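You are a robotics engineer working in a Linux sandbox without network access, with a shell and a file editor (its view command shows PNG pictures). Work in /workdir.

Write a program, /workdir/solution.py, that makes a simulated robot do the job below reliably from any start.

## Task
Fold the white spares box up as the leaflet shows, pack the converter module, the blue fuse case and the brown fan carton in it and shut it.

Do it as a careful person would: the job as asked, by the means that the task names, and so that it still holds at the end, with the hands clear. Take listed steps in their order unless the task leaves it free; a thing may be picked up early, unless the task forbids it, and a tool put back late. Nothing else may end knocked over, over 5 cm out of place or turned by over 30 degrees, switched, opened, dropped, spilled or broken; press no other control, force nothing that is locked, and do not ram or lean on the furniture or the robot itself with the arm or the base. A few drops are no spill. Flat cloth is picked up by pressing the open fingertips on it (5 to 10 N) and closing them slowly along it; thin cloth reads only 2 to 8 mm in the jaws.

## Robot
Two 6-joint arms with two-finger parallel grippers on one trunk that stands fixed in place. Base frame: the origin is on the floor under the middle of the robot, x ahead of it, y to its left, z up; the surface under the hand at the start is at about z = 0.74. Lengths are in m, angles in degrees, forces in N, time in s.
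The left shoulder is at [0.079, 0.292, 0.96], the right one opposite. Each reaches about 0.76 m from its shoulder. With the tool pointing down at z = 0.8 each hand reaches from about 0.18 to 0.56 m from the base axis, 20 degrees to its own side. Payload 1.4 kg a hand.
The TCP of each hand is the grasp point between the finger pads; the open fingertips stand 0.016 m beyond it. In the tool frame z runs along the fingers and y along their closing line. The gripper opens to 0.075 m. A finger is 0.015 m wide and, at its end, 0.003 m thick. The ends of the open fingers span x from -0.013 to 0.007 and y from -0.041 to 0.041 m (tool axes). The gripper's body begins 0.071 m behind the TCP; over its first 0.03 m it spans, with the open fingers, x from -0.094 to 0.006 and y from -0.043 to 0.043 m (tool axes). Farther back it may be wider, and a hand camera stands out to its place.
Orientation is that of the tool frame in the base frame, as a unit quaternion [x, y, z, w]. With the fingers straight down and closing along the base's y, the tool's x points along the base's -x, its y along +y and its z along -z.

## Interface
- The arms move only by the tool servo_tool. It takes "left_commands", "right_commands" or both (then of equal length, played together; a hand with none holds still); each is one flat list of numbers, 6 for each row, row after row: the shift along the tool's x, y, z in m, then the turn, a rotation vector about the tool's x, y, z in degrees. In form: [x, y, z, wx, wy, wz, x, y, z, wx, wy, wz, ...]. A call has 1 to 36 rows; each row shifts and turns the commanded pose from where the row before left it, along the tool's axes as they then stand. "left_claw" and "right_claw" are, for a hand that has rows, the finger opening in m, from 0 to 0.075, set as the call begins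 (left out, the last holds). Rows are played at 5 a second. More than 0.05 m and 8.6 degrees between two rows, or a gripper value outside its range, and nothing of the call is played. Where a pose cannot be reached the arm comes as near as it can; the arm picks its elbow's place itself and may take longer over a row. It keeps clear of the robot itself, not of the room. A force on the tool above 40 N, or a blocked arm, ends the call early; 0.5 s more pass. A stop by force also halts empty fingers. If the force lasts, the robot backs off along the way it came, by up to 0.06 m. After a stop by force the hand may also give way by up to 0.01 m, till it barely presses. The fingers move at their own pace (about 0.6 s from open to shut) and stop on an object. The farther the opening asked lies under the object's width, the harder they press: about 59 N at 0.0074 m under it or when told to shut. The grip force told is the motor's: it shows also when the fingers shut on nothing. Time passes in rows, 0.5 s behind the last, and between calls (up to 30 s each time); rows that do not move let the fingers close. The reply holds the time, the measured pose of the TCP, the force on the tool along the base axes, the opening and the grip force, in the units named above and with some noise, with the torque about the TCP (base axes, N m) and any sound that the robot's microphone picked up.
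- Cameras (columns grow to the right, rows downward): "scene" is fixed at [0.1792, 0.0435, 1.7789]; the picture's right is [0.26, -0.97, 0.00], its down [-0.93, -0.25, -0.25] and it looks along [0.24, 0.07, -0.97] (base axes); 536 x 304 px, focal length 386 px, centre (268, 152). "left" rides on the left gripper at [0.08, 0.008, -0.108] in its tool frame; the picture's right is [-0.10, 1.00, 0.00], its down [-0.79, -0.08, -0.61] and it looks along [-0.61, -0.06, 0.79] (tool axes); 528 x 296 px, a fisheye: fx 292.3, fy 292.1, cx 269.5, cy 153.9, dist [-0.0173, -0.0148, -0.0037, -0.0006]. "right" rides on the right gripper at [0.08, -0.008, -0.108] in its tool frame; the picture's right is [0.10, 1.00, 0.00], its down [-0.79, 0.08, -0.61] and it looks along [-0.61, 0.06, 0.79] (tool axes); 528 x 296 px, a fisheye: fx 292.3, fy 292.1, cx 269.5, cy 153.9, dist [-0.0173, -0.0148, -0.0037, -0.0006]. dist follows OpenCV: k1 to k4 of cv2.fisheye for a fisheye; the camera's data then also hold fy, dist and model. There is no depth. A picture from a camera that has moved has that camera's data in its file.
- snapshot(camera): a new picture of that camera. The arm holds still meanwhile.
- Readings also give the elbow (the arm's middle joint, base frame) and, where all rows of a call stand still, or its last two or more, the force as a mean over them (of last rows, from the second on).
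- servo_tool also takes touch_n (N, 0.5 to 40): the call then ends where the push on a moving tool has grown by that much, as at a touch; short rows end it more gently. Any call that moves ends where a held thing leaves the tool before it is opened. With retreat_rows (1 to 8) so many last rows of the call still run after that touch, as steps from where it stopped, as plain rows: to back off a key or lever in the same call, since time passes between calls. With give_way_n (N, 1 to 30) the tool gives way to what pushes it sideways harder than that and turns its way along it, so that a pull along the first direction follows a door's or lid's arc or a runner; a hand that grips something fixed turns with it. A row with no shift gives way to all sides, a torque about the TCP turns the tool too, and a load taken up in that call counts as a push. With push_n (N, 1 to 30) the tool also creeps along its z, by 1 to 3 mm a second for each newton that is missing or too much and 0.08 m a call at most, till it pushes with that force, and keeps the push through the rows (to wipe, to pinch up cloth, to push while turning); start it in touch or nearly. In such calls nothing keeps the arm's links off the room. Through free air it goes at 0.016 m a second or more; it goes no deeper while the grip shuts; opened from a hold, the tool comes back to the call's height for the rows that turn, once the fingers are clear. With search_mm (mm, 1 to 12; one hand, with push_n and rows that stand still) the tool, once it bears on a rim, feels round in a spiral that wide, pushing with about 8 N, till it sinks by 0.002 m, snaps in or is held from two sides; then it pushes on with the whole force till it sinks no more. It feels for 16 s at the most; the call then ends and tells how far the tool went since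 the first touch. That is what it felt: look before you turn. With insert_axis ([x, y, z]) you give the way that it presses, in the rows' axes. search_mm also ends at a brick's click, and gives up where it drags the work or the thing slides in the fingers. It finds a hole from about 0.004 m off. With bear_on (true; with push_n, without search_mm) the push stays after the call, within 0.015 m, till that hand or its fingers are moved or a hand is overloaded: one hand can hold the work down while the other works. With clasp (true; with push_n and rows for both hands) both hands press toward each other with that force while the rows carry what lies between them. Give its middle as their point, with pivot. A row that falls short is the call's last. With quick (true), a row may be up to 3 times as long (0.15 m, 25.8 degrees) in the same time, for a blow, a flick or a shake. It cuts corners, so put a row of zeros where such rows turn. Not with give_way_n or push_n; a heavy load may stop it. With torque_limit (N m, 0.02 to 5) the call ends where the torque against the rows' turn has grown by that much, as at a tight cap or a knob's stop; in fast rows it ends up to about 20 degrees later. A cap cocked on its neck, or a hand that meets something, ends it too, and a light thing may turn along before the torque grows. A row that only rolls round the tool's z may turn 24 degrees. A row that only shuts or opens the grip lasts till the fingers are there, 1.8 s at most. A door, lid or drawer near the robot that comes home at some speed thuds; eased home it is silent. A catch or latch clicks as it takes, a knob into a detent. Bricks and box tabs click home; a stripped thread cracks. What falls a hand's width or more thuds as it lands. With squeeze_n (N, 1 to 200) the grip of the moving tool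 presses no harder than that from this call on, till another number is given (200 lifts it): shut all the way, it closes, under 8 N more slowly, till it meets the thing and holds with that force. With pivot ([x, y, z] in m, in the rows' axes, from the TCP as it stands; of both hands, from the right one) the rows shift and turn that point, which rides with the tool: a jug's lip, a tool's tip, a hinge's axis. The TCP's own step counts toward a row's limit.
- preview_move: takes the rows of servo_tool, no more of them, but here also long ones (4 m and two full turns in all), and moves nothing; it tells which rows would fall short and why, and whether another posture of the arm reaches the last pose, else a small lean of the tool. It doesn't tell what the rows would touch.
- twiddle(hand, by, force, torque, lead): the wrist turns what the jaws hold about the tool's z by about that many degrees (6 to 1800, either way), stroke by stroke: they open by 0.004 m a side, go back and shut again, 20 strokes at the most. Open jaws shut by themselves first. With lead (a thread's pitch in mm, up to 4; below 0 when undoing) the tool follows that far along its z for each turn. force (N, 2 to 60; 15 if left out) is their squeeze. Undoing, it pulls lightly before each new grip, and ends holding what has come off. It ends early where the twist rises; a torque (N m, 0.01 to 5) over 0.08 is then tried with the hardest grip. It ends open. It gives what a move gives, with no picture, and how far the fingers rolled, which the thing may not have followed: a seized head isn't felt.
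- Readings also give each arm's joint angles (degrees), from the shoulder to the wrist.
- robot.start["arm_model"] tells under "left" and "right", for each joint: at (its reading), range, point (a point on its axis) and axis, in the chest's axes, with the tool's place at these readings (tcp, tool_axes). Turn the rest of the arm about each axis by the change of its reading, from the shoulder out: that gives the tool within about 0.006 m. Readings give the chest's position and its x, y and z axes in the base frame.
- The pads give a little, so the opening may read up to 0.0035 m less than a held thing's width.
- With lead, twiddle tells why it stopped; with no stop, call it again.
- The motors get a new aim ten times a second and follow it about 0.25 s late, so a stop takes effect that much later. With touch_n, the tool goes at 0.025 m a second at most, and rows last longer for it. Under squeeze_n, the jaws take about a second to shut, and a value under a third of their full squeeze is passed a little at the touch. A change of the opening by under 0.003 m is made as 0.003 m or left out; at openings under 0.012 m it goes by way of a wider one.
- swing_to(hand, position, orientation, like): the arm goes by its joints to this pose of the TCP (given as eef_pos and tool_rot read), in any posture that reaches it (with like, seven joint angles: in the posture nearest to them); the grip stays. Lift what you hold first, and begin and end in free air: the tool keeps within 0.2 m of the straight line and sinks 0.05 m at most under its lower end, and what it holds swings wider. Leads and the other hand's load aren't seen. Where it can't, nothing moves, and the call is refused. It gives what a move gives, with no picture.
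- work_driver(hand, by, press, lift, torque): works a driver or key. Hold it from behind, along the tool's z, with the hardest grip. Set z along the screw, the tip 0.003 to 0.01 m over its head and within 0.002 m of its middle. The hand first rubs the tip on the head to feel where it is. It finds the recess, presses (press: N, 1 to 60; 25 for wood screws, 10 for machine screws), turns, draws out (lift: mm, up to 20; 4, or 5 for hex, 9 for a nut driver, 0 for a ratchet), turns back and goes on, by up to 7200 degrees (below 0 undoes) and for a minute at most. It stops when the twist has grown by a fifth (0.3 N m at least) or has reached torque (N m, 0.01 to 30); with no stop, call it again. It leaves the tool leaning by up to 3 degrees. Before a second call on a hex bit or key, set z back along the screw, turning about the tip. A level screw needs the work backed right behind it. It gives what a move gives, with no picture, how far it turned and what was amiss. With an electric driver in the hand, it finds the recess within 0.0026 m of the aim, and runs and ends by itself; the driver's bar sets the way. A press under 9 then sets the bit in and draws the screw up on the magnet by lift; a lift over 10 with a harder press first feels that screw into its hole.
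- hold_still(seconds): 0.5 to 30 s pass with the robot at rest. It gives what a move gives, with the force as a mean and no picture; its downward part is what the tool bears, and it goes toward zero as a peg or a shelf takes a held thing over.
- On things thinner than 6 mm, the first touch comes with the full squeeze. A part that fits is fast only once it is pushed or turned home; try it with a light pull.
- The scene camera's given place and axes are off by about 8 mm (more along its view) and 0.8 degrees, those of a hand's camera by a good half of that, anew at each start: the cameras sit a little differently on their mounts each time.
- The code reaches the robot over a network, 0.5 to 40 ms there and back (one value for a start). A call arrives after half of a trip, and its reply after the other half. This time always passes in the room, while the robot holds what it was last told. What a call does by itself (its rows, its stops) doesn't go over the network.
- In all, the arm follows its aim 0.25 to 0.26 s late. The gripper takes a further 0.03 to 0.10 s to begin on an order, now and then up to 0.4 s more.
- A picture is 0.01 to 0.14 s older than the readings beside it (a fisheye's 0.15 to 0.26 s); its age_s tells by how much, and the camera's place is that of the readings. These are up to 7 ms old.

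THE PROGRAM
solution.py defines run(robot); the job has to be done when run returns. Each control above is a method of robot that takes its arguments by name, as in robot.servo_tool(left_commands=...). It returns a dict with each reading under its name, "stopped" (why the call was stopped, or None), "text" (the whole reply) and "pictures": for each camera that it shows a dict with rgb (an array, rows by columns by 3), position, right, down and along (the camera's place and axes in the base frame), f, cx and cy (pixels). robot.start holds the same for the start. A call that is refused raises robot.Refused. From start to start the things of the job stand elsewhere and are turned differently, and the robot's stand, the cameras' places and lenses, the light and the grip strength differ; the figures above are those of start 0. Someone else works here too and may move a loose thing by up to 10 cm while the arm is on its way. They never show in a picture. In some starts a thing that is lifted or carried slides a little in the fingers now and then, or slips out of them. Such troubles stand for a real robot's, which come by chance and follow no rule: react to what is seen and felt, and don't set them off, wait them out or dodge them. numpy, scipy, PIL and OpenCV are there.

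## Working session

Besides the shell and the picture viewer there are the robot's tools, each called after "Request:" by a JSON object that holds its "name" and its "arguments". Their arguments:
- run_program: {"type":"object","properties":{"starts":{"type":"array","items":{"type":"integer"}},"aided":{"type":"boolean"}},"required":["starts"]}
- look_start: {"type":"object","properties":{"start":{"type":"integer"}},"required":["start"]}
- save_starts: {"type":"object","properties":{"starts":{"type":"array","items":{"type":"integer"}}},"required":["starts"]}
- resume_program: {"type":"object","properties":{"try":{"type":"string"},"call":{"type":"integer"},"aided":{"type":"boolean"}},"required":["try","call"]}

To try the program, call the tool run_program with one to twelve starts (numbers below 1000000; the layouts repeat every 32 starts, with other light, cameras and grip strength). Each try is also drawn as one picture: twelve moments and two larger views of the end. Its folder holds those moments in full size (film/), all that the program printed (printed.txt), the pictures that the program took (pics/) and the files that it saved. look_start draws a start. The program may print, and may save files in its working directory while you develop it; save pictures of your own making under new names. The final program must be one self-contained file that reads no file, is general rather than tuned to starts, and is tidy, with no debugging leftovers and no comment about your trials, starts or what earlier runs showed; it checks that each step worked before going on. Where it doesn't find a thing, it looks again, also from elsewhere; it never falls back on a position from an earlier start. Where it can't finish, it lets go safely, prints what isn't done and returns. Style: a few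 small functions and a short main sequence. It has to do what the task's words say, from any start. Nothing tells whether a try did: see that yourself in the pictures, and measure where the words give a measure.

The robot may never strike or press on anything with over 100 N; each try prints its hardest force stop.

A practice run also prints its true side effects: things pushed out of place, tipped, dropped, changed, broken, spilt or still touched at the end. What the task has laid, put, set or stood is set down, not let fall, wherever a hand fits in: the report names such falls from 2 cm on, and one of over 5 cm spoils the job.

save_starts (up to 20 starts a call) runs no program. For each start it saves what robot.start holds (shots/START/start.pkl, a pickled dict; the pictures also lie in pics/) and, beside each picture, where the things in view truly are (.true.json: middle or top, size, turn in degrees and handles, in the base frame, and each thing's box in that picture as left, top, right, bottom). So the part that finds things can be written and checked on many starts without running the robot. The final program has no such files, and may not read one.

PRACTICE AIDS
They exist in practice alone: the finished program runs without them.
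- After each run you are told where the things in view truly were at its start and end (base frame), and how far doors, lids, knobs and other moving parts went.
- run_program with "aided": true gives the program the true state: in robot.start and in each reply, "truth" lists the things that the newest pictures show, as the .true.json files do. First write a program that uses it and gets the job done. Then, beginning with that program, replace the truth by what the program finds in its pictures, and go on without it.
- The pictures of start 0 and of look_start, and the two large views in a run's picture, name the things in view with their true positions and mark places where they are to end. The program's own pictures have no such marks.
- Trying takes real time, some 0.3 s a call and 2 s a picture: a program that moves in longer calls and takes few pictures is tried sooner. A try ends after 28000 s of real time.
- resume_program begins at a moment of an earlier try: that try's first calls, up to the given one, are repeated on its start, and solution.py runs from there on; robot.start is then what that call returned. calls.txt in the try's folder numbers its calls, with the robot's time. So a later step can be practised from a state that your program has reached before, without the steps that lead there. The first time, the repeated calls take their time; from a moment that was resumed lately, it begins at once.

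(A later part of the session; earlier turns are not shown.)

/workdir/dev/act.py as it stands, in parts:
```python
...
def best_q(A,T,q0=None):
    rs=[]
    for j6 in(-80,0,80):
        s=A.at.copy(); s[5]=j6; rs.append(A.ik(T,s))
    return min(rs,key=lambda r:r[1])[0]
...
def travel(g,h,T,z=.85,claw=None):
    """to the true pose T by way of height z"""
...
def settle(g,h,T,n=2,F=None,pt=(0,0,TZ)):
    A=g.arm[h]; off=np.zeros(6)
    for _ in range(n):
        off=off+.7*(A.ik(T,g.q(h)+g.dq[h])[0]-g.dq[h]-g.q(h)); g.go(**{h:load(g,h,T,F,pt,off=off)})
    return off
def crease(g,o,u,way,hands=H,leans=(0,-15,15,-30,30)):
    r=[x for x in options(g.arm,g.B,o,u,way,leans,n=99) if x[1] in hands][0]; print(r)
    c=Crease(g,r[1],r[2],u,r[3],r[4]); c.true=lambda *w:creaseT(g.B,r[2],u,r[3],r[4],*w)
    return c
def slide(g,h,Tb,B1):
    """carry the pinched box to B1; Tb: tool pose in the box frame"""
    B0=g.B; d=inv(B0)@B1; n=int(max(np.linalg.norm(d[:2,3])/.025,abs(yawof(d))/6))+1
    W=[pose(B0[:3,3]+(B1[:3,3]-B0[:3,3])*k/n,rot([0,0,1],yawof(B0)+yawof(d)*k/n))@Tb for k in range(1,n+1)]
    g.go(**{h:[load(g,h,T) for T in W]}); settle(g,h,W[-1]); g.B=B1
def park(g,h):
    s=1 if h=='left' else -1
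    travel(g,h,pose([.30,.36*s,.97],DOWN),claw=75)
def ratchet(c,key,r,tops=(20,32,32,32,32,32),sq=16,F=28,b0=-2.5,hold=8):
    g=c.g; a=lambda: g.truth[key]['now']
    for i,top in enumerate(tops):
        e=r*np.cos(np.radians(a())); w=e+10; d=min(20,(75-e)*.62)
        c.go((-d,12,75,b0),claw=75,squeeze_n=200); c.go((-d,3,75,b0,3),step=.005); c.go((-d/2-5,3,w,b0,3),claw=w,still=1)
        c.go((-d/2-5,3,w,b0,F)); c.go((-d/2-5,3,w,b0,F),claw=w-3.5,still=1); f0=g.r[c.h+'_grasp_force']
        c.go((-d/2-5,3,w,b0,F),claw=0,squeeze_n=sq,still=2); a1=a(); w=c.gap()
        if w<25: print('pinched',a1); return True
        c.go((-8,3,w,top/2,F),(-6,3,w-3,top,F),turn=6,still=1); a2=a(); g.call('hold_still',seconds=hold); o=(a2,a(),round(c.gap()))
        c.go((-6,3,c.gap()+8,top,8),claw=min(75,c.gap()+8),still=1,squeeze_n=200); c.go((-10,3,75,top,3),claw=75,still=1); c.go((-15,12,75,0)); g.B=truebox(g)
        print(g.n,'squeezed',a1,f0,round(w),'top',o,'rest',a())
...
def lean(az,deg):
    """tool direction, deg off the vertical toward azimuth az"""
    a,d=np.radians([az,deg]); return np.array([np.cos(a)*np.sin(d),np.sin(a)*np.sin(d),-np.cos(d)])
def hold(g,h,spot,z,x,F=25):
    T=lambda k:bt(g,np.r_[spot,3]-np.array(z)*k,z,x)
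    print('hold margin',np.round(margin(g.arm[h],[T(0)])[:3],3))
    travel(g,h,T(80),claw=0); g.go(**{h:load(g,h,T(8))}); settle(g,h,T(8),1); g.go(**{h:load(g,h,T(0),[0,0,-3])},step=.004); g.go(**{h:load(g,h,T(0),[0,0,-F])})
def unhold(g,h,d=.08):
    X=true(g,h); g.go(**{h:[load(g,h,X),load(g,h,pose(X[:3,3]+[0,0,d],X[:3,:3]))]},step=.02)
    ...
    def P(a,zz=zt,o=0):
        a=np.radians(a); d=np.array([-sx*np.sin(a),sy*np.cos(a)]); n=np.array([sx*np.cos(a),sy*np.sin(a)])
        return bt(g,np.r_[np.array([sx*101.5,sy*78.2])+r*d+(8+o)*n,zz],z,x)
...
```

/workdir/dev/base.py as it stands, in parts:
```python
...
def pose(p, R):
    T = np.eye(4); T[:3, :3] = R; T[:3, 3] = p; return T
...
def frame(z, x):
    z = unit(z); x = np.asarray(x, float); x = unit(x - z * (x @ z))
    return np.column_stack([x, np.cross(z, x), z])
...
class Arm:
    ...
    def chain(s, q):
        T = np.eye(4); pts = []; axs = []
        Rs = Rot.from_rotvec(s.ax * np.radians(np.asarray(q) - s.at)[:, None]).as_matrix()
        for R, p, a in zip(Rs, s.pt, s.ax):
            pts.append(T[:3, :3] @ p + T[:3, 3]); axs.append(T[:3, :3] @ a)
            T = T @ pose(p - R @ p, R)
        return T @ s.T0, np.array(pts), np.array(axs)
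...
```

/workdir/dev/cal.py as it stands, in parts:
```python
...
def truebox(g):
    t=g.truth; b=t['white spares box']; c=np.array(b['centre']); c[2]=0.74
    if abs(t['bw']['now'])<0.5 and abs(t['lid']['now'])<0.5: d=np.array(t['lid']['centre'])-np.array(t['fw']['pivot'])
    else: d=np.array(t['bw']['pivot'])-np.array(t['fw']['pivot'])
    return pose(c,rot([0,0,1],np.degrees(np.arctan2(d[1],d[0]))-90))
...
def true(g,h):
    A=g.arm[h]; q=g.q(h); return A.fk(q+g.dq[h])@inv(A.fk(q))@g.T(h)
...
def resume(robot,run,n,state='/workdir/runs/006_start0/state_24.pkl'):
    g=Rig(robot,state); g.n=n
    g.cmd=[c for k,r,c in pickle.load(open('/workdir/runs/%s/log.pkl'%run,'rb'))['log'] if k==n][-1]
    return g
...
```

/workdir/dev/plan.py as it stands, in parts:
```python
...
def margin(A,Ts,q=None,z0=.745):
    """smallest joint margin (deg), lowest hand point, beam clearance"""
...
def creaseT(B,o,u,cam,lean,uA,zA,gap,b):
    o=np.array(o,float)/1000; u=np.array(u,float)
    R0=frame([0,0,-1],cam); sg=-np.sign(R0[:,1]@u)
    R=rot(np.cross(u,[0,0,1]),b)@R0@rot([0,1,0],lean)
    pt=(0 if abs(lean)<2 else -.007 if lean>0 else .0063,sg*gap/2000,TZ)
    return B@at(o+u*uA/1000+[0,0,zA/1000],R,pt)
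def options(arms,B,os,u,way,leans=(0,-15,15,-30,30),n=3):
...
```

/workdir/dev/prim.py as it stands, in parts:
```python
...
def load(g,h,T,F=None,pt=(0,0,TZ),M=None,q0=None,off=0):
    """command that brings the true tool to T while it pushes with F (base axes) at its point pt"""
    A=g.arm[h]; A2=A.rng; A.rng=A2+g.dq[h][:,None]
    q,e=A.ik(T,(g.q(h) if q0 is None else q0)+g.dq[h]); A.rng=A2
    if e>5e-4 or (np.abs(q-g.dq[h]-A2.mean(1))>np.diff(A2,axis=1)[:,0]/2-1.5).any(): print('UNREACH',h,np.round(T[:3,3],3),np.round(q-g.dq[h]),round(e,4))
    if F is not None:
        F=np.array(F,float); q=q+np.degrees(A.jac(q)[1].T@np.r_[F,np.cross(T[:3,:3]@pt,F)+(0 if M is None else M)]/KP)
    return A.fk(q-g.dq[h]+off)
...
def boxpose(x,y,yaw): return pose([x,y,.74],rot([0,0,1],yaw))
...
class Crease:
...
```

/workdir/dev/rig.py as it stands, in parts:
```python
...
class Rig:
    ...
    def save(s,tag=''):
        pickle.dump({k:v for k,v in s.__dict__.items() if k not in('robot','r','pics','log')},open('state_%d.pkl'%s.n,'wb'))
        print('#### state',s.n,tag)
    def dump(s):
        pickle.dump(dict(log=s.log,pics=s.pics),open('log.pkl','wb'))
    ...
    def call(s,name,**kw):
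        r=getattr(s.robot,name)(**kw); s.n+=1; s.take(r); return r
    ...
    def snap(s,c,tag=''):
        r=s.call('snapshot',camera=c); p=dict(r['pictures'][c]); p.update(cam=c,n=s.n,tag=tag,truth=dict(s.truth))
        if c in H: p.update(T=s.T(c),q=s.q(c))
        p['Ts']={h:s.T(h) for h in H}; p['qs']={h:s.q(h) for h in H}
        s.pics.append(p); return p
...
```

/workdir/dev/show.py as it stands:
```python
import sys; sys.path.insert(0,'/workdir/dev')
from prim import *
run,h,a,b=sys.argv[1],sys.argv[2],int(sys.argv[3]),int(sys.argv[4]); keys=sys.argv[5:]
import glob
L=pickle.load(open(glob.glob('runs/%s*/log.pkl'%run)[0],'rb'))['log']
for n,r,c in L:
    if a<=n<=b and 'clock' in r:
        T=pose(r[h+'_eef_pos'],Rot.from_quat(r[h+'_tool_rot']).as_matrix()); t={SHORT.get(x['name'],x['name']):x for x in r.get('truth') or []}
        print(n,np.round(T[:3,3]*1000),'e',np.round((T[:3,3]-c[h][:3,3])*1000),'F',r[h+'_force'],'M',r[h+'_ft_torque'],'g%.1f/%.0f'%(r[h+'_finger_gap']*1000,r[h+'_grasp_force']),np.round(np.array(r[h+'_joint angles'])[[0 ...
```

```bash
cd /workdir; python3 - <<'E'
import json,glob
for i in range(32):
    d={}
    for f in glob.glob('shots/%d/pics/*.true.json'%i):
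        t=json.load(open(f))
        for x in (t if isinstance(t,list) else t.get('things',t)): d[x['name']]=x
    b=d.get('white spares box')
    print(i,b and (b['centre'][:2],b['yaw']),[(k[:4],[round(c,2) for c in d[k]['centre'][:2]]) for k in('converter module','blue fuse case','brown fan carton') if k in d])
E
cat > /tmp/s.py <<'E'
import sys; sys.path.insert(0,'/workdir/dev')
from scan import *
W=[(-12,3,70,0),(-8,3,50,34),(-12,17,3,36)]
for x in(.38,.42,.46):
  for y in(.15,.22,.3):
    print(x,y,[(yaw,[(int(r[0]),r[1][0],r[2][1],r[3][1],r[4]) for r in options(arms,boxpose(x,y,yaw),[(-101.5,d,0) for d in(-45,45)],(-1,0,0),W,n=1)]) for yaw in(0,15,30,45)])
E
python3 /tmp/s.py
```

```text
0 ([0.415, 0.133], -5.0) [('conv', [0.57, -0.08]), ('blue', [0.41, -0.31]), ('brow', [0.43, -0.14])]
1 ([0.376, 0.102], -3.0) [('conv', [0.63, -0.02]), ('blue', [0.37, -0.23]), ('brow', [0.34, -0.15])]
2 ([0.517, 0.124], 22.0) [('conv', [0.52, -0.21]), ('blue', [0.35, -0.14]), ('brow', [0.35, -0.3])]
3 ([0.389, 0.181], -23.0) [('conv', [0.56, -0.09]), ('blue', [0.38, -0.16]), ('brow', [0.46, -0.06])]
4 ([0.435, 0.233], 3.0) [('conv', [0.53, -0.07]), ('blue', [0.56, -0.2]), ('brow', [0.32, -0.14])]
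5 ([0.439, 0.263], 0.0) [('conv', [0.62, -0.03]), ('blue', [0.36, -0.07]), ('brow', [0.47, -0.02])]
6 ([0.381, 0.34], -29.0) [('conv', [0.52, -0.03]), ('blue', [0.36, -0.17]), ('brow', [0.38, -0.02])]
7 ([0.515, 0.206], 31.0) [('conv', [0.41, -0.03]), ('blue', [0.69, -0.03]), ('brow', [0.51, -0.07])]
8 ([0.437, 0.088], 14.0) [('conv', [0.52, -0.35]), ('blue', [0.66, -0.24]), ('brow', [0.53, -0.22])]
9 ([0.366, 0.229], 13.0) [('conv', [0.62, -0.07]), ('blue', [0.42, -0.05]), ('brow', [0.45, -0.13])]
10 ([0.458, 0.269], -3.0) [('conv', [0.35, -0.02]), ('blue', [0.58, 0.02]), ('brow', [0.52, -0.1])]
11 ([0.426, 0.112], 12.0) [('conv', [0.38, -0.22]), ('blue', [0.56, -0.15]), ('brow', [0.54, -0.28])]
12 ([0.485, 0.075], 34.0) [('conv', [0.72, -0.18]), ('blue', [0.39, -0.17]), ('brow', [0.51, -0.21])]
13 ([0.468, 0.198], 5.0) [('conv', [0.3, -0.06]), ('blue', [0.31, -0.21]), ('brow', [0.58, -0.06])]
14 ([0.433, 0.116], 8.0) [('conv', [0.66, -0.14]), ('blue', [0.48, -0.24]), ('brow', [0.44, -0.14])]
15 ([0.519, 0.044], 32.0) [('conv', [0.42, -0.17]), ('blue', [0.53, -0.25]), ('brow', [0.62, -0.19])]
16 ([0.409, 0.278], 30.0) [('conv', [0.59, -0.07]), ('blue', [0.34, -0.02]), ('brow', [0.48, -0.09])]
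17 ([0.431, 0.192], -19.0) [('conv', [0.5, -0.06]), ('blue', [0.36, -0.15]), ('brow', [0.51, -0.26])]
18 ([0.455, 0.14], -30.0) [('conv', [0.68, 0.03]), ('blue', [0.36, -0.14]), ('brow', [0.5, -0.17])]
19 ([0.456, 0.11], 34.0) [('conv', [0.59, -0.19]), ('blue', [0.41, -0.25]), ('brow', [0.4, -0.15])]
20 ([0.401, 0.126], 11.0) [('conv', [0.4, -0.15]), ('blue', [0.27, -0.12]), ('brow', [0.33, -0.28])]
21 ([0.424, 0.104], 5.0) [('conv', [0.54, -0.26]), ('blue', [0.48, -0.17]), ('brow', [0.42, -0.26])]
22 ([0.504, 0.164], -172.0) [('conv', [0.58, -0.33]), ('blue', [0.38, -0.22]), ('brow', [0.59, -0.24])]
23 ([0.319, 0.136], 11.0) [('conv', [0.55, -0.2]), ('blue', [0.38, -0.25]), ('brow', [0.29, -0.19])]
24 ([0.503, 0.115], -21.0) [('conv', [0.59, -0.17]), ('blue', [0.41, -0.27]), ('brow', [0.49, -0.15])]
25 ([0.439, 0.118], 20.0) [('conv', [0.33, -0.17]), ('blue', [0.52, -0.12]), ('brow', [0.52, -0.28])]
26 ([0.504, 0.171], 45.0) [('conv', [0.64, -0.08]), ('blue', [0.47, -0.2]), ('brow', [0.43, -0.05])]
27 ([0.342, 0.069], 2.0) [('conv', [0.47, -0.22]), ('blue', [0.35, -0.25]), ('brow', [0.54, -0.14])]
28 ([0.388, 0.283], -4.0) [('conv', [0.34, -0.08]), ('blue', [0.24, -0.01]), ('brow', [0.45, -0.06])]
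29 ([0.451, 0.137], 9.0) [('conv', [0.52, -0.16]), ('blue', [0.37, -0.13]), ('brow', [0.36, -0.27])]
30 ([0.404, 0.052], 0.0) [('conv', [0.25, -0.26]), ('blue', [0.41, -0.25]), ('brow', [0.5, -0.31])]
31 ([0.478, 0.194], 30.0) [('conv', [0.49, -0.25]), ('blue', [0.34, -0.14]), ('brow', [0.56, -0.08])]
0.38 0.15 [(0, [(20, 'l', -45, 1, -15)]), (15, [(22, 'l', -45, 1, -15)]), (30, [(22, 'l', -45, 1, -15)]), (45, [(25, 'l', -45, 1, 0)])]
0.38 0.22 [(0, [(22, 'l', 45, -1, 0)]), (15, [(22, 'l', -45, 1, -15)]), (30, [(22, 'l', -45, 1, 0)]), (45, [(25, 'l', -45, 1, 0)])]
0.38 0.3 [(0, [(21, 'l', -45, -1, 0)]), (15, [(22, 'l', -45, 1, -15)]), (30, [(22, 'l', -45, 1, -15)]), (45, [(25, 'l', -45, 1, 0)])]
0.42 0.15 [(0, [(19, 'l', -45, 1, -30)]), (15, [(22, 'l', 45, 1, -15)]), (30, [(23, 'l', 45, 1, 0)]), (45, [(25, 'l', 45, 1, 0)])]
0.42 0.22 [(0, [(19, 'l', -45, -1, 30)]), (15, [(19, 'l', 45, 1, -15)]), (30, [(22, 'l', 45, 1, 0)]), (45, [(25, 'l', 45, 1, 0)])]
0.42 0.3 [(0, [(15, 'l', -45, -1, 0)]), (15, [(18, 'l', -45, 1, -30)]), (30, [(22, 'l', -45, 1, -15)]), (45, [(25, 'l', 45, 1, 0)])]
0.46 0.15 [(0, [(9, 'l', 45, -1, 30)]), (15, [(19, 'l', -45, 1, -30)]), (30, [(22, 'l', 45, 1, -15)]), (45, [(25, 'l', 45, 1, 0)])]
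0.46 0.22 [(0, [(11, 'l', -45, -1, 30)]), (15, [(19, 'l', -45, 1, -30)]), (30, [(22, 'l', 45, 1, -15)]), (45, [(22, 'l', 45, 1, 0)])]
0.46 0.3 [(0, [(7, 'l', -45, -1, 0)]), (15, [(15, 'l', -45, -1, 30)]), (30, [(19, 'l', -45, 1, -30)]), (45, [(22, 'l', -45, 1, -15)])]
```

```bash
cd /workdir; cat >> dev/act.py <<'E'
def earT(B,sx,sy,a,cs,r=36,zt=30,o=0):
    a=np.radians(a); d=np.array([-sx*np.sin(a),sy*np.cos(a),0]); n=np.array([sx*np.cos(a),sy*np.sin(a),0])
    return B@at((np.array([sx*101.5,sy*78.2,zt])+r*d+o*n)/1000,frame([0,0,-1],cs*d))
def ear(g,h,sx,sy,cs,top=128,hold=30):
    key='e'+('f' if sy<0 else 'b')+('R' if sx>0 else 'L'); sk='s'+key[2]; P=lambda a,**k:earT(g.B,sx,sy,a,cs,**k)
    m=margin(g.arm[h],[P(a) for a in(0,60,top)]); print(key,'margin',np.round(m[:3],3))
    travel(g,h,P(0,zt=75,o=12),claw=55); g.go(**{h:load(g,h,P(0,o=12))}); off=settle(g,h,P(0,o=12),1)
    g.go(**{h:load(g,h,P(0),off=off),h+'_claw':0},still=4); o=[(g.r[h+'_finger_gap'],g.truth[sk]['now'])]
    for a in (30,60,90,110,top):
        g.go(**{h:[load(g,h,P(a-10),off=off),load(g,h,P(a),off=off)]}); o.append((a,g.truth[key]['now'],g.truth[sk]['now'],g.r[h+'_ft_torque'][2]))
    print(o); g.call('hold_still',seconds=hold); m=g.truth[key]['now']
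    g.go(**{h:[load(g,h,P(a)) for a in(top-15,95,80)]}); g.go(**{h:load(g,h,P(80)),h+'_claw':.03},still=2); g.go(**{h:load(g,h,P(80,zt=85))}); rep(g,'max %.0f'%m,[h])
def regrip(g,h,o,u,B1,cam,th=70):
    c=Crease(g,h,o,u,cam,0); c.true=lambda *w:creaseT(g.B,o,u,cam,0,*w)
    travel(g,h,c.true(-15,70,55,0),claw=55); c.go((-15,25,55,0)); c.go((-1.5,25,3,0),claw=0,still=4)
    slide(g,h,inv(g.B)@c.true(-1.5,25,3,0),B1); c.go((-15,25,55,0),claw=55,still=2); c.go((-15,75,55,0))
E
cat > solution.py <<'E'
import sys; sys.path.insert(0,'/workdir/dev')
from act import *
def run(robot):
    g=resume(robot,'030_start0',252)
    try: main(g)
    finally: g.dump()
def main(g):
    g.B=truebox(g)
    regrip(g,'left',(-101.5,0,0),(-1,0,0),boxpose(.39,.27,0),(0,1,0)); g.snap('scene'); g.B=truebox(g)
    hold(g,'right',(-70,-165),lean(60,28),(1,0,0)); g.B=truebox(g); g.save()
    ear(g,'left',1,1,1); ear(g,'left',-1,1,-1); g.snap('left'); ear(g,'left',1,-1,1); g.save()
    unhold(g,'right'); g.B=truebox(g); hold(g,'right',(75,-172),lean(45,35),(0,-1,0)); g.B=truebox(g)
    ear(g,'left',-1,-1,-1); unhold(g,'right'); park(g,'right'); g.snap('scene'); rep(g,'end',['left']); g.save()
E
```

```text
(no output)
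```

Request:
{"name": "resume_program", "arguments": {"try": "030_start0", "call": 252, "aided": true}}

```text
start 0: the program crashed; ended at 499 s after 17 calls; force stops 0; side effects: sp box inner is still touched; picture: runs/031_start0/film.png
truly, at the start (base frame, m): white spares box middle [0.415, 0.133, 0.741], turned -5.0 degrees; converter module middle [0.571, -0.081, 0.749], turned -130.0 degrees; white spares box inside top [0.415, 0.135, 0.743], turned -5.0 degrees; blue fuse case middle [0.406, -0.308, 0.749], turned -120.0 degrees; brown fan carton middle [0.434, -0.145, 0.749], turned 18.0 degrees; white spares box left side middle [0.287, 0.144, 0.741], turned to 0.0 degrees (shut 90.0, open 0.0); white spares box back wall middle [0.424, 0.241, 0.741], turned to -0.0 degrees (shut 90.0, open 0.0); white spares box left back ear middle [0.297, 0.251, 0.741], turned to 0.0 degrees (shut 90.0, open 0.0); white spares box front wall middle [0.406, 0.025, 0.741], turned to -0.0 degrees (shut 90.0, open 0.0); white spares box left front ear middle [0.278, 0.037, 0.741], turned to -0.0 degrees (shut 90.0, open 0.0); white spares box wall top middle [0.403, -0.005, 0.741], turned to -0.0 degrees (shut 90.0, open 0.0); white spares box right side middle [0.543, 0.122, 0.741], turned to 0.0 degrees (shut 90.0, open 0.0); white spares box lid middle [0.433, 0.344, 0.741], turned to 0.0 degrees (shut 90.0, open 0.0); white spares box left lid wing middle [0.317, 0.357, 0.741], turned to 0.0 degrees (shut 90.0, open 0.0); white spares box right back ear middle [0.552, 0.229, 0.741], turned to 0.0 degrees (shut 90.0, open 0.0); white spares box inner wall middle [0.4, -0.034, 0.741], turned to -0.0 degrees (shut 90.0, open 0.0)
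truly, at the end (base frame, m): white spares box middle [0.397, 0.267, 0.742], turned 0.0 degrees; converter module middle [0.571, -0.081, 0.749], turned -130.0 degrees; white spares box inside top [0.397, 0.268, 0.743], turned 0.0 degrees; blue fuse case middle [0.406, -0.308, 0.749], turned -120.0 degrees; brown fan carton middle [0.434, -0.145, 0.749], turned 18.0 degrees; white spares box left side middle [0.286, 0.268, 0.766], turned to 68.5 degrees (shut 90.0, open 0.0); white spares box inner wall middle [0.396, 0.099, 0.742], turned to 0.0 degrees (shut 90.0, open 0.0); white spares box left front ear middle [0.285, 0.16, 0.766], turned to 0.2 degrees (shut 90.0, open 0.0); white spares box wall top middle [0.396, 0.129, 0.742], turned to -0.0 degrees (shut 90.0, open 0.0); white spares box front wall middle [0.396, 0.159, 0.742], turned to -0.0 degrees (shut 90.0, open 0.0); white spares box left back ear middle [0.287, 0.375, 0.766], turned to 0.1 degrees (shut 90.0, open 0.0); white spares box back wall middle [0.398, 0.375, 0.742], turned to -0.0 degrees (shut 90.0, open 0.0); white spares box right front ear middle [0.503, 0.158, 0.768], turned to -0.9 degrees (shut 90.0, open 0.0); white spares box left lid wing middle [0.281, 0.482, 0.742], turned to 0.2 degrees (shut 90.0, open 0.0); white spares box right side middle [0.504, 0.266, 0.768], turned to 79.1 degrees (shut 90.0, open 0.0); white spares box lid middle [0.399, 0.478, 0.742], turned to 0.0 degrees (shut 90.0, open 0.0)
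truly, parts that move: white spares box left side turns from 90 (shut) to 0 (open) degrees: 0 at the start, 0 to 116.4 on the way, 68.5 at the end; white spares box back wall turns from 90 (shut) to 0 (open) degrees: -0 at the start, -0.4 to 0.2 on the way, -0 at the end; white spares box left back ear turns from 90 (shut) to 0 (open) degrees: 0 at the start, 0 to 0.1 on the way, 0.1 at the end; white spares box front wall turns from 90 (shut) to 0 (open) degrees: -0 at the start, -0 to 0.3 on the way, -0 at the end; white spares box left front ear turns from 90 (shut) to 0 (open) degrees: -0 at the start, -0 to 0.2 on the way, 0.2 at the end; white spares box wall top turns from 90 (shut) to 0 (open) degrees: -0 at the start, -0.1 to -0 on the way, -0 at the end; white spares box right side turns from 90 (shut) to 0 (open) degrees: 0 at the start, 0 to 79.4 on the way, 79.1 at the end; white spares box lid turns from 90 (shut) to 0 (open) degrees: 0 at the start, -0.1 to 0 on the way, 0 at the end
hold margin [2.85  0.036 0.039]
STOP  ["right: row 3 (row 3: the arm would meet the robot's body; short by 0.009 m and 2.0 degrees)"]
Traceback (most recent call last):
  File "solution.py", line 5, in run
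    try: main(g)
         ~~~~^^^
  File "solution.py", line 10, in main
    hold(g,'right',(-70,-165),lean(60,28),(1,0,0)); g.B=truebox(g); g.save()
    ~~~~^^^^^^^^^^^^^^^^^^^^^^^^^^^^^^^^^^^^^^^^^^
  File "/workdir/dev/act.py", line 55, in hold
    travel(g,h,T(80),claw=0); g.go(**{h:load(g,h,T(8))}); settle(g,h,T(8),1); g.go(**{h:load(g,h,T(0),[0,0,-3])},step=.004); g.go(**{h:load(g,h,T(0),[0,0,-F])})
                                                                                                                             ~~~~^^^^^^^^^^^^^^^^^^^^^^^^^^^^^^^
  File "/workdir/dev/rig.py", line 78, in go
    if short and getattr(s,'strict',True): raise RuntimeError('short')
                                           ^^^^^^^^^^^^^^^^^^^^^^^^^^^
RuntimeError: short
```

```bash
cd /workdir; cat >> dev/act.py <<'E'
TS=np.array([(0,0,10,6),(-8,0,-15,17),(-22,0,-45,32)]+[(x,y,-88,22) for x in(-76,-44,-12) for y in(-25,25)]+[(80,0,-108,24),(40,0,-115,14),(-43,0,-125,42)])/1000
def spheres(A,q):
    T,p,_=A.chain(q); t=np.linspace(0,1,6)[:,None]; w=app(T,TS[-1,:3])
    P=np.vstack([app(T,TS[:,:3]),p[1]+(p[2]-p[1])*t,p[2]+(p[3]-p[2])*t,p[3]+(p[4]-p[3])*t[::2],p[4]+(w-p[4])*t[::2]])
    return P,np.r_[TS[:,3],[.047]*15,[.042]*3]
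def clear(a,b): return (np.linalg.norm(a[0][:,None]-b[0][None],axis=2)-a[1][:,None]-b[1][None]).min()
def other(h): return H[h=='left']
def autohold(g,h,spots,Ts,F=25,dry=False):
    o=other(h); sp=[spheres(g.arm[o],best_q(g.arm[o],T)) for T in Ts]; out=[]; A=g.arm[h]
    for s in spots:
        p=app(g.B,np.r_[s,3]/1000); az=np.degrees(np.arctan2(*(p-A.pt[0])[1::-1]))
        for da,l in((0,0),(0,15),(0,30),(-45,25),(45,25),(0,40)):
            for ca in(90,-90,180):
                R=frame(lean(az+da,l),lean(az+ca,90)); m,low,beam,qs=margin(A,[at(p,R)])
                if m>0:
                    c=min(clear(spheres(A,qs[0]),v) for v in sp)
                    out.append((min(m,20)+min(c*1000-60,0)/2+min(beam*1000-70,0)/2+min(low*1000-55,0)/2-l/8,s,da,l,ca,int(m),int(c*1000),int(beam*1000),int(low*1000),g.B[:3,:3].T@R))
    b=max(out,key=lambda r:r[0]); print('holder',b[:-1])
    if not dry: hold(g,h,b[1],b[-1][:,2],b[-1][:,0],F)
E
cat > solution.py <<'E'
import sys; sys.path.insert(0,'/workdir/dev')
from act import *
def run(robot):
    g=resume(robot,'031_start0',262)
    try: main(g)
    finally: g.dump()
def main(g):
    g.snap('scene'); g.B=truebox(g); spots=[(x,-172) for x in(-70,0,70)]+[(0,-110)]
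    for grp in([(1,1,1),(-1,1,-1),(1,-1,1)],[(-1,-1,-1)]):
        autohold(g,'right',spots,[earT(g.B,sx,sy,a,cs) for sx,sy,cs in grp for a in(0,60,125)]); g.B=truebox(g); g.save()
        for e in grp: ear(g,'left',*e)
        g.save(); unhold(g,'right'); park(g,'right'); g.B=truebox(g)
    g.snap('scene'); rep(g,'end',['left']); g.save()
E
sed -n 258,270p runs/031_start0/calls.txt | cut -c1-100
```

```text
258 483.8 s servo_tool
259 484.5 s servo_tool
260 485.2 s servo_tool
261 486.4 s servo_tool
262 487.3 s servo_tool
263 487.3 s snapshot
264 493.3 s servo_tool
265 494.0 s servo_tool
266 495.1 s servo_tool
267 495.9 s servo_tool
268 497.8 s servo_tool
269 498.9 s servo_tool
```

Request:
{"name": "resume_program", "arguments": {"try": "031_start0", "call": 262, "aided": true}}

```text
start 0: the program crashed; ended at 673 s after 64 calls; force stops 0; side effects: none; picture: runs/032_start0/film.png
truly, at the start (base frame, m): white spares box middle [0.415, 0.133, 0.741], turned -5.0 degrees; converter module middle [0.571, -0.081, 0.749], turned -130.0 degrees; white spares box inside top [0.415, 0.135, 0.743], turned -5.0 degrees; blue fuse case middle [0.406, -0.308, 0.749], turned -120.0 degrees; brown fan carton middle [0.434, -0.145, 0.749], turned 18.0 degrees; white spares box left side middle [0.287, 0.144, 0.741], turned to 0.0 degrees (shut 90.0, open 0.0); white spares box back wall middle [0.424, 0.241, 0.741], turned to -0.0 degrees (shut 90.0, open 0.0); white spares box left back ear middle [0.297, 0.251, 0.741], turned to 0.0 degrees (shut 90.0, open 0.0); white spares box front wall middle [0.406, 0.025, 0.741], turned to -0.0 degrees (shut 90.0, open 0.0); white spares box left front ear middle [0.278, 0.037, 0.741], turned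 to -0.0 degrees (shut 90.0, open 0.0); white spares box wall top middle [0.403, -0.005, 0.741], turned to -0.0 degrees (shut 90.0, open 0.0); white spares box right side middle [0.543, 0.122, 0.741], turned to 0.0 degrees (shut 90.0, open 0.0); white spares box lid middle [0.433, 0.344, 0.741], turned to 0.0 degrees (shut 90.0, open 0.0); white spares box left lid wing middle [0.317, 0.357, 0.741], turned to 0.0 degrees (shut 90.0, open 0.0); white spares box right back ear middle [0.552, 0.229, 0.741], turned to 0.0 degrees (shut 90.0, open 0.0); white spares box inner wall middle [0.4, -0.034, 0.741], turned to -0.0 degrees (shut 90.0, open 0.0)
truly, at the end (base frame, m): white spares box middle [0.444, 0.305, 0.742], turned -28.0 degrees; converter module middle [0.571, -0.081, 0.749], turned -130.0 degrees; white spares box inside top [0.445, 0.307, 0.743], turned -28.0 degrees; blue fuse case middle [0.406, -0.308, 0.749], turned -120.0 degrees; brown fan carton middle [0.434, -0.145, 0.749], turned 18.0 degrees; white spares box inner wall middle [0.366, 0.157, 0.742], turned to -0.2 degrees (shut 90.0, open 0.0); white spares box wall top middle [0.379, 0.183, 0.742], turned to -0.2 degrees (shut 90.0, open 0.0); white spares box front wall middle [0.393, 0.21, 0.742], turned to 0.2 degrees (shut 90.0, open 0.0); white spares box right front ear middle [0.472, 0.182, 0.771], turned to 53.2 degrees (shut 90.0, open 0.0); white spares box left front ear middle [0.295, 0.262, 0.766], turned to 0.2 degrees (shut 90.0, open 0.0); white spares box right side middle [0.537, 0.256, 0.768], turned to 81.3 degrees (shut 90.0, open 0.0); white spares box left side middle [0.346, 0.358, 0.766], turned to 68.5 degrees (shut 90.0, open 0.0); white spares box right back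 ear middle [0.554, 0.346, 0.772], turned to 72.1 degrees (shut 90.0, open 0.0); white spares box left back ear middle [0.409, 0.421, 0.777], turned to 74.7 degrees (shut 90.0, open 0.0); white spares box back wall middle [0.495, 0.401, 0.742], turned to 0.0 degrees (shut 90.0, open 0.0); leaflet middle [0.739, 0.216, 0.873], turned -98.0 degrees
truly, parts that move: white spares box left side turns from 90 (shut) to 0 (open) degrees: 0 at the start, 0 to 90.6 on the way, 68.5 at the end; white spares box back wall turns from 90 (shut) to 0 (open) degrees: -0 at the start, -1.3 to 1.1 on the way, 0 at the end; white spares box left back ear turns from 90 (shut) to 0 (open) degrees: 0 at the start, 0 to 126.5 on the way, 74.7 at the end; white spares box front wall turns from 90 (shut) to 0 (open) degrees: -0 at the start, -2.7 to 0.5 on the way, 0.2 at the end; white spares box left front ear turns from 90 (shut) to 0 (open) degrees: -0 at the start, -0 to 0.2 on the way, 0.2 at the end; white spares box wall top turns from 90 (shut) to 0 (open) degrees: -0 at the start, -0.4 to 0.3 on the way, -0.2 at the end; white spares box right side turns from 90 (shut) to 0 (open) degrees: 0 at the start, 0 to 90.1 on the way, 81.3 at the end; white spares box lid turns from 90 (shut) to 0 (open) degrees: 0 at the start, -0.3 to 0.1 on the way, -0 at the end
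ked (hand on something outside); the comman []
#### state 269 
ebR margin [22.834  0.111  0.202]
[(0.0019, 89.3), (30, 28.9, 89.2, -0.09), (60, 58.2, 88.9, -0.1), (90, 87.8, 86.5, -0.22), (110, 105.9, 83.6, -0.37), (128, 120.5, 81.4, -0.78)]
[284] max 122 | l tip[71.2 85.4 74.3] F[-4.3 -1.  -0.1] g30.1  | box [-3. -1.] 1.4 t0 | sL=68.4 bw=-0.2 efL=0.2 sR=80.4 ebR=72.3 wR=0.7 efR=-0.8
ebL margin [40.581  0.111  0.063]
[(0.0019, 90.6), (30, 28.9, 89.8, 0.05), (60, 58.1, 89.2, 0.03), (90, 88.3, 89.1, 0.05), (110, 108.2, 89.0, 0.04), (128, 126.0, 88.9, 0.07)]
[299] max 126 | l tip[-69.1  86.2  75. ] F[-0.8 -0.1 -0.8] g30.1  | box [ 4. -1.] -0.6 t0 | sL=68.7 ebL=75.1 efL=0.2 sR=80.3 ebR=72.2 efR=-0.8
efR margin [15.029  0.111  0.2  ]
[(0.0019, 89.3), (30, 28.5, 90.0, 0.07), (60, 58.8, 90.1, 0.12), (90, 87.2, 89.3, 0.17), (110, 93.7, 87.1, 0.09), (128, 96.1, 86.2, 0.24)]
[314] max 97 | l tip[  15.2 -119.7   72.4] F[ 2.9 -1.1 -0.8] g30.1  | box [48. 38.] 0.9 t0 | sL=68.5 ebL=74.7 fw=0.2 efL=0.2 wt=-0.2 sR=81.3 ebR=72.1 iw=-0.2 efR=53.2
#### state 314 
holder (np.float64(-21.949318191260236), (-70, -172), 0, 30, 90, 32, -12, 72, 51)
hold margin [32.899  0.051  0.073]
STOP stopped in row 6 (right hand): the arm was blocked (hand on something outside); the comman []
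#### state 324 
efL margin [48.819  0.111  0.11 ]
STOP stopped in row 9 (left hand): the arm was blocked (arm near the other arm); the commanded  ['left : row 9 (row 9: the arm would meet the other arm; short by 0.009 m and 7.0 degrees)']
Traceback (most recent call last):
  File "solution.py", line 5, in run
    try: main(g)
         ~~~~^^^
  File "solution.py", line 11, in main
    for e in grp: ear(g,'left',*e)
                  ~~~^^^^^^^^^^^^^
  File "/workdir/dev/act.py", line 75, in ear
    travel(g,h,P(0,zt=75,o=12),claw=55); g.go(**{h:load(g,h,P(0,o=12))}); off=settle(g,h,P(0,o=12),1)
    ~~~~~~^^^^^^^^^^^^^^^^^^^^^^^^^^^^^
  File "/workdir/dev/act.py", line 18, in travel
    g.go(**{h:W},step=.045,turn=8,squeeze_n=200,**kw)
    ~~~~^^^^^^^^^^^^^^^^^^^^^^^^^^^^^^^^^^^^^^^^^^^^^
  File "/workdir/dev/rig.py", line 78, in go
    if short and getattr(s,'strict',True): raise RuntimeError('short')
                                           ^^^^^^^^^^^^^^^^^^^^^^^^^^^
RuntimeError: short
```

```bash
cd /workdir; head -5 runs/032_start0/printed.txt; python3 dev/show.py 032_start0 right 265 270 | cut -c1-200;  python3 dev/show.py 032_start0 right 321 324 | cut -c1-200; python3 - <<'E'
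import pickle
L=pickle.load(open('/workdir/runs/032_start0/log.pkl','rb'))['log']
for n,r,c in L:
    if r.get('stopped'): print(n,r['stopped'])
E
```

```text
holder (np.float64(2.914757464963145), (0, -172), 0, 30, 90, 33, 37, 91, 51)
hold margin [33.107  0.051  0.091]
STOP stopped in row 6 (right hand): the arm was blocked (hand on something outside); the comman []
#### state 269 
ebR margin [22.834  0.111  0.202]
265 [356.  64. 844.] e [ 2. -4.  1.] F [-1.6, -1.6, 0.7] M [-0.04, 0.02, 0.01] g0.0/40 [ 45  26 117   2  88  89]
266 [380.  93. 787.] e [ 2. -5.  1.] F [-0.4, -1.2, 1.2] M [-0.02, -0.01, 0.0] g0.0/40 [ 45  40 109  -4  88  90]
267 [377.  98. 784.] e [ 1. -4. -1.] F [-0.9, -1.2, -0.5] M [0.02, 0.02, 0.0] g0.0/40 [ 46  41 108  -4  88  90]
268 [377.  94. 774.] e [ 5.  5. 13.] F [-1.7, -2.3, 2.7] M [-0.02, -0.02, -0.04] g0.0/40 [ 46  42 108  -3  88  90]
269 [374.  98. 776.] e [ 83. 116. 112.] F [0.2, 0.5, 0.9] M [-0.04, -0.06, 0.02] g0.0/40 [ 46  42 108  -5  87  90]
270 [374.  98. 775.] e [-0. -1. -1.] F [-0.1, -0.4, 2.0] M [0.06, -0.03, 0.01] g0.0/40 [ 46  42 108  -4  87  90]
321 [351. 128. 773.] e [ -7.  -8. -13.] F [-0.7, -2.9, 1.3] M [0.01, -0.02, -0.01] g0.0/43 [ 50  44 102   1  88  90]
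322 [356. 134. 778.] e [ -7.  -9. -17.] F [2.4, 1.9, -1.5] M [-0.04, 0.03, 0.03] g0.0/43 [ 50  44 102   0  88  90]
323 [354. 132. 771.] e [ 1.  5. 10.] F [-4.1, -5.2, 8.0] M [-0.05, -0.02, -0.01] g0.0/43 [ 50  46 101   2  88  90]
324 [353. 134. 773.] e [ 73. 122. 115.] F [-0.6, -0.2, 1.6] M [-0.14, 0.02, 0.0] g0.0/42 [ 50  45 102   0  88  90]
269 stopped in row 6 (right hand): the arm was blocked (hand on something outside); the commanded pose is now the measured one
324 stopped in row 6 (right hand): the arm was blocked (hand on something outside); the commanded pose is now the measured one
326 stopped in row 9 (left hand): the arm was blocked (arm near the other arm); the commanded pose is now the measured one
```

```bash
cd /workdir; python3 - <<'E'
s=open('dev/act.py').read()
s=s.replace("""    return B@at((np.array([sx*101.5,sy*78.2,zt])+r*d+o*n)/1000,frame([0,0,-1],cs*d))""","""    return B@pose([sx*.1015,0,.0015],rot([0,sx,0],6*min(1,a/1.2)))@at((np.array([0,sy*78.2,zt])+r*d+o*n)/1000,frame([0,0,-1],cs*d))""")
s=s.replace("def autohold(g,h,spots,Ts,F=25","def autohold(g,h,spots,Ts,F=10")
open('dev/act.py','w').write(s)
E
```

```text
(no output)
```

Request:
{"name": "resume_program", "arguments": {"try": "031_start0", "call": 262, "aided": true}}

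```text
start 0: the program crashed; ended at 667 s after 64 calls; force stops 0; side effects: sp box inner is still touched; picture: runs/033_start0/film.png
truly, at the start (base frame, m): white spares box middle [0.415, 0.133, 0.741], turned -5.0 degrees; converter module middle [0.571, -0.081, 0.749], turned -130.0 degrees; white spares box inside top [0.415, 0.135, 0.743], turned -5.0 degrees; blue fuse case middle [0.406, -0.308, 0.749], turned -120.0 degrees; brown fan carton middle [0.434, -0.145, 0.749], turned 18.0 degrees; white spares box left side middle [0.287, 0.144, 0.741], turned to 0.0 degrees (shut 90.0, open 0.0); white spares box back wall middle [0.424, 0.241, 0.741], turned to -0.0 degrees (shut 90.0, open 0.0); white spares box left back ear middle [0.297, 0.251, 0.741], turned to 0.0 degrees (shut 90.0, open 0.0); white spares box front wall middle [0.406, 0.025, 0.741], turned to -0.0 degrees (shut 90.0, open 0.0); white spares box left front ear middle [0.278, 0.037, 0.741], turned to -0.0 degrees (shut 90.0, open 0.0); white spares box wall top middle [0.403, -0.005, 0.741], turned to -0.0 degrees (shut 90.0, open 0.0); white spares box right side middle [0.543, 0.122, 0.741], turned to 0.0 degrees (shut 90.0, open 0.0); white spares box lid middle [0.433, 0.344, 0.741], turned to 0.0 degrees (shut 90.0, open 0.0); white spares box left lid wing middle [0.317, 0.357, 0.741], turned to 0.0 degrees (shut 90.0, open 0.0); white spares box right back ear middle [0.552, 0.229, 0.741], turned to 0.0 degrees (shut 90.0, open 0.0); white spares box inner wall middle [0.4, -0.034, 0.741], turned to -0.0 degrees (shut 90.0, open 0.0)
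truly, at the end (base frame, m): white spares box middle [0.399, 0.265, 0.742], turned 0.0 degrees; converter module middle [0.571, -0.081, 0.749], turned -130.0 degrees; white spares box inside top [0.399, 0.267, 0.743], turned 0.0 degrees; blue fuse case middle [0.406, -0.308, 0.749], turned -120.0 degrees; brown fan carton middle [0.434, -0.145, 0.749], turned 18.0 degrees; white spares box inner wall middle [0.398, 0.098, 0.741], turned to 0.3 degrees (shut 90.0, open 0.0); white spares box wall top middle [0.398, 0.127, 0.742], turned to 0.4 degrees (shut 90.0, open 0.0); white spares box right front ear middle [0.476, 0.179, 0.773], turned to 74.6 degrees (shut 90.0, open 0.0); white spares box front wall middle [0.398, 0.157, 0.742], turned to -0.8 degrees (shut 90.0, open 0.0); white spares box right side middle [0.504, 0.265, 0.768], turned to 81.3 degrees (shut 90.0, open 0.0); white spares box left front ear middle [0.287, 0.158, 0.767], turned to 0.2 degrees (shut 90.0, open 0.0); white spares box right back ear middle [0.477, 0.352, 0.772], turned to 72.1 degrees (shut 90.0, open 0.0); white spares box left side middle [0.288, 0.266, 0.767], turned to 68.6 degrees (shut 90.0, open 0.0); white spares box back wall middle [0.399, 0.374, 0.742], turned to 0.1 degrees (shut 90.0, open 0.0); white spares box left back ear middle [0.314, 0.351, 0.777], turned to 75.3 degrees (shut 90.0, open 0.0); leaflet middle [0.716, 0.228, 0.873], turned -92.0 degrees
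truly, parts that move: white spares box left side turns from 90 (shut) to 0 (open) degrees: 0 at the start, 0 to 91.7 on the way, 68.6 at the end; white spares box back wall turns from 90 (shut) to 0 (open) degrees: -0 at the start, -1.3 to 1.2 on the way, 0.1 at the end; white spares box left back ear turns from 90 (shut) to 0 (open) degrees: 0 at the start, 0 to 127 on the way, 75.3 at the end; white spares box front wall turns from 90 (shut) to 0 (open) degrees: -0 at the start, -3.9 to 0.9 on the way, -0.8 at the end; white spares box left front ear turns from 90 (shut) to 0 (open) degrees: -0 at the start, -0 to 0.2 on the way, 0.2 at the end; white spares box wall top turns from 90 (shut) to 0 (open) degrees: -0 at the start, -0.1 to 0.9 on the way, 0.4 at the end; white spares box right side turns from 90 (shut) to 0 (open) degrees: 0 at the start, 0 to 89.5 on the way, 81.3 at the end; white spares box lid turns from 90 (shut) to 0 (open) degrees: 0 at the start, -0.3 to 0.1 on the way, -0 at the end
holder (np.float64(7.480111581971766), (0, -172), 0, 30, 90, 33, 46, 91, 51)
hold margin [33.107  0.051  0.091]
#### state 269 
ebR margin [22.973  0.105  0.218]
[(0.0019, 89.5), (30, 29.3, 87.4, -0.06), (60, 59.7, 84.3, -0.05), (90, 88.8, 83.4, -0.15), (110, 106.2, 81.2, -0.53), (128, 117.8, 77.3, -0.83)]
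[284] max 122 | l tip[84.9 83.  82.6] F[-0.6 -0.6 -0.6] g30.1  | box [-6. -1.] 2.2 t0 | sL=68.3 efL=0.2 sR=76.0 ebR=72.3 wR=0.7 efR=-0.8
ebL margin [40.784  0.112  0.051]
[(0.0022, 91.7), (30, 30.3, 88.6, -0.01), (60, 59.8, 85.5, 0.06), (90, 89.2, 84.3, 0.1), (110, 109.1, 83.9, 0.11), (128, 126.6, 83.2, 0.13)]
[299] max 127 | l tip[-71.7  86.1  83.4] F[-0.9  0.6 -1.6] g30.1  | box [-1. -1.] 0.8 t0 | sL=68.7 bw=0.4 ebL=75.4 fw=-1.4 efL=0.2 wt=0.6 ebR=72.2 iw=0.4 efR=-0.8
efR margin [14.935  0.105  0.216]
[(0.0019, 89.4), (30, 29.9, 87.3, 0.1), (60, 59.9, 84.1, 0.05), (90, 89.5, 83.2, 0.04), (110, 109.5, 83.3, 0.06), (128, 124.4, 82.9, 0.42)]
[314] max 126 | l tip[ 69.2 -83.1  81.1] F[-0.7 -0.7 -0.4] g30.1  | box [ 2. -1.] 1.2 t0 | sL=68.6 ebL=75.3 fw=-0.8 efL=0.2 wt=0.4 sR=81.3 ebR=72.1 iw=0.3 efR=74.6
#### state 314 
holder (np.float64(-8.627596840243221), (0, -172), 45, 25, 180, 48, 8, 150, 61)
hold margin [48.6    0.061  0.15 ]
#### state 324 
efL margin [43.831  0.112  0.053]
STOP  ['left : row 2 (row 2: the arm would meet the other arm; short by 0.012 m and 5.0 degrees)']
Traceback (most recent call last):
  File "solution.py", line 5, in run
    try: main(g)
         ~~~~^^^
  File "solution.py", line 11, in main
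    for e in grp: ear(g,'left',*e)
                  ~~~^^^^^^^^^^^^^
  File "/workdir/dev/act.py", line 75, in ear
    travel(g,h,P(0,zt=75,o=12),claw=55); g.go(**{h:load(g,h,P(0,o=12))}); off=settle(g,h,P(0,o=12),1)
    ~~~~~~^^^^^^^^^^^^^^^^^^^^^^^^^^^^^
  File "/workdir/dev/act.py", line 18, in travel
    g.go(**{h:W},step=.045,turn=8,squeeze_n=200,**kw)
    ~~~~^^^^^^^^^^^^^^^^^^^^^^^^^^^^^^^^^^^^^^^^^^^^^
  File "/workdir/dev/rig.py", line 78, in go
    if short and getattr(s,'strict',True): raise RuntimeError('short')
                                           ^^^^^^^^^^^^^^^^^^^^^^^^^^^
RuntimeError: short
```

```bash
cd /workdir; cat > /tmp/s.py <<'E'
import sys; sys.path.insert(0,'/workdir/dev')
from act import *
arms=pickle.load(open('/workdir/runs/028_start0/state_175.pkl','rb'))['arm']
for pose_ in[(.39,.27,0),(.39,.27,15),(.39,.27,-15),(.42,.27,0)]:
    B=boxpose(*pose_); print(pose_)
    sp={e:[spheres(arms['left'],best_q(arms['left'],earT(B,*e[:2],a,e[2]))) for a in(0,40,80,125)] for e in[(1,-1,1),(-1,-1,-1)]}
    print([ (e,int(margin(arms['left'],[earT(B,*e[:2],a,e[2]) for a in(0,60,128)])[0]),int(1000*margin(arms['left'],[earT(B,*e[:2],a,e[2]) for a in(0,60,128)])[2])) for e in[(1,-1,1),(-1,-1,-1),(1,1,1),(-1,1,-1)]])
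    A=arms['right']; out=[]
    for s in[(x,-175) for x in(-70,0,40,75)]:
        p=app(B,np.r_[s,3]/1000); az=np.degrees(np.arctan2(*(p-A.pt[0])[1::-1]))
        for da in(0,25,50):
          for l in(25,35,45):
            for ca in(90,-90,135,-135,180):
                R=frame(lean(az+da,l),lean(az+ca,90)); m,low,beam,qs=margin(A,[at(p,R)])
                if m>12 and low>.03: 
                    c=[int(1000*min(clear(spheres(A,qs[0]),v) for v in sp[e])) for e in sp]; out.append((min(c),c,s,da,l,ca,int(m),int(low*1000)))
    for r in sorted(out,reverse=True)[:3]: print('  ',r)
E
python3 /tmp/s.py
```

```text
(0.39, 0.27, 0)
[((1, -1, 1), 14, 210), ((-1, -1, -1), 41, 43), ((1, 1, 1), 22, 210), ((-1, 1, -1), 39, 43)]
   (16, [16, 24], (0, -175), 25, 35, 135, 67, 44)
   (7, [7, 47], (75, -175), 50, 35, 135, 41, 40)
   (3, [6, 3], (-70, -175), 50, 35, 135, 56, 40)
(0.39, 0.27, 15)
[((1, -1, 1), 3, 223), ((-1, -1, -1), 44, 66), ((1, 1, 1), 30, 178), ((-1, 1, -1), 28, 26)]
   (6, [13, 6], (40, -175), 50, 35, 135, 16, 40)
   (4, [4, 7], (75, -175), 25, 35, 135, 44, 44)
   (3, [29, 3], (0, -175), 25, 35, 135, 60, 44)
(0.39, 0.27, -15)
[((1, -1, 1), 26, 178), ((-1, -1, -1), 35, 26), ((1, 1, 1), 11, 223), ((-1, 1, -1), 42, 66)]
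   (5, [5, 77], (75, -175), 50, 35, 135, 55, 40)
   (4, [4, 12], (75, -175), 25, 35, -90, 27, 44)
   (2, [5, 2], (75, -175), 0, 35, 90, 32, 44)
(0.42, 0.27, 0)
[((1, -1, 1), 15, 239), ((-1, -1, -1), 48, 72), ((1, 1, 1), 18, 239), ((-1, 1, -1), 46, 72)]
   (18, [18, 22], (0, -175), 25, 35, 135, 63, 44)
   (4, [11, 4], (-70, -175), 50, 35, 135, 57, 40)
   (2, [2, 16], (40, -175), 25, 35, 135, 58, 44)
```

```bash
cd /workdir; python3 - <<'E'
s=open('dev/act.py').read()
s=s.replace("g=c.g; a=lambda: g.truth[key]['now']\n    for i,top in enumerate(tops):\n        e=r*np.cos(np.radians(a())); w=e+10; d=min(20,(75-e)*.62)","g=c.g; a=lambda: round(sum(g.truth[k]['now'] for k in key.split()),1)\n    for i,top in enumerate(tops):\n        e=r*np.cos(np.radians(a())); w=e+10; d=min(20,(75-e)*.62)")
s+='''
def radhold(g,h,s,da,l,ca,F=10):
    p=app(g.B,np.r_[s,3]/1000); az=np.degrees(np.arctan2(*(p-g.arm[h].pt[0])[1::-1])); R=g.B[:3,:3].T@frame(lean(az+da,l),lean(az+ca,90))
    hold(g,h,s,R[:,2],R[:,0],F)
'''
open('dev/act.py','w').write(s)
E
cat > solution.py <<'E'
import sys; sys.path.insert(0,'/workdir/dev')
from act import *
def run(robot):
    g=resume(robot,'033_start0',314)
    try: main(g)
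    finally: g.dump()
def main(g):
    g.B=truebox(g); unhold(g,'right'); travel(g,'left',earT(g.B,-1,1,60,-1,zt=110))
    radhold(g,'right',(75,-175),50,35,135); g.B=truebox(g)
    ear(g,'left',-1,-1,-1); unhold(g,'right'); park(g,'right'); g.snap('scene'); g.B=truebox(g); g.save()
    c=crease(g,[(0,-134.5,0)],(0,-1,0),[(-12,3,70,0),(-8,3,50,25),(-8,3,45,50)],['left'])
    travel(g,c.h,c.true(-12,70,75,0),claw=75); g.snap(c.h); g.save()
    ratchet(c,'wt iw',58.8,tops=(22,35,45,45,45,45),hold=30); rep(g,'done',[c.h]); g.save()
E
```

```text
(no output)
```

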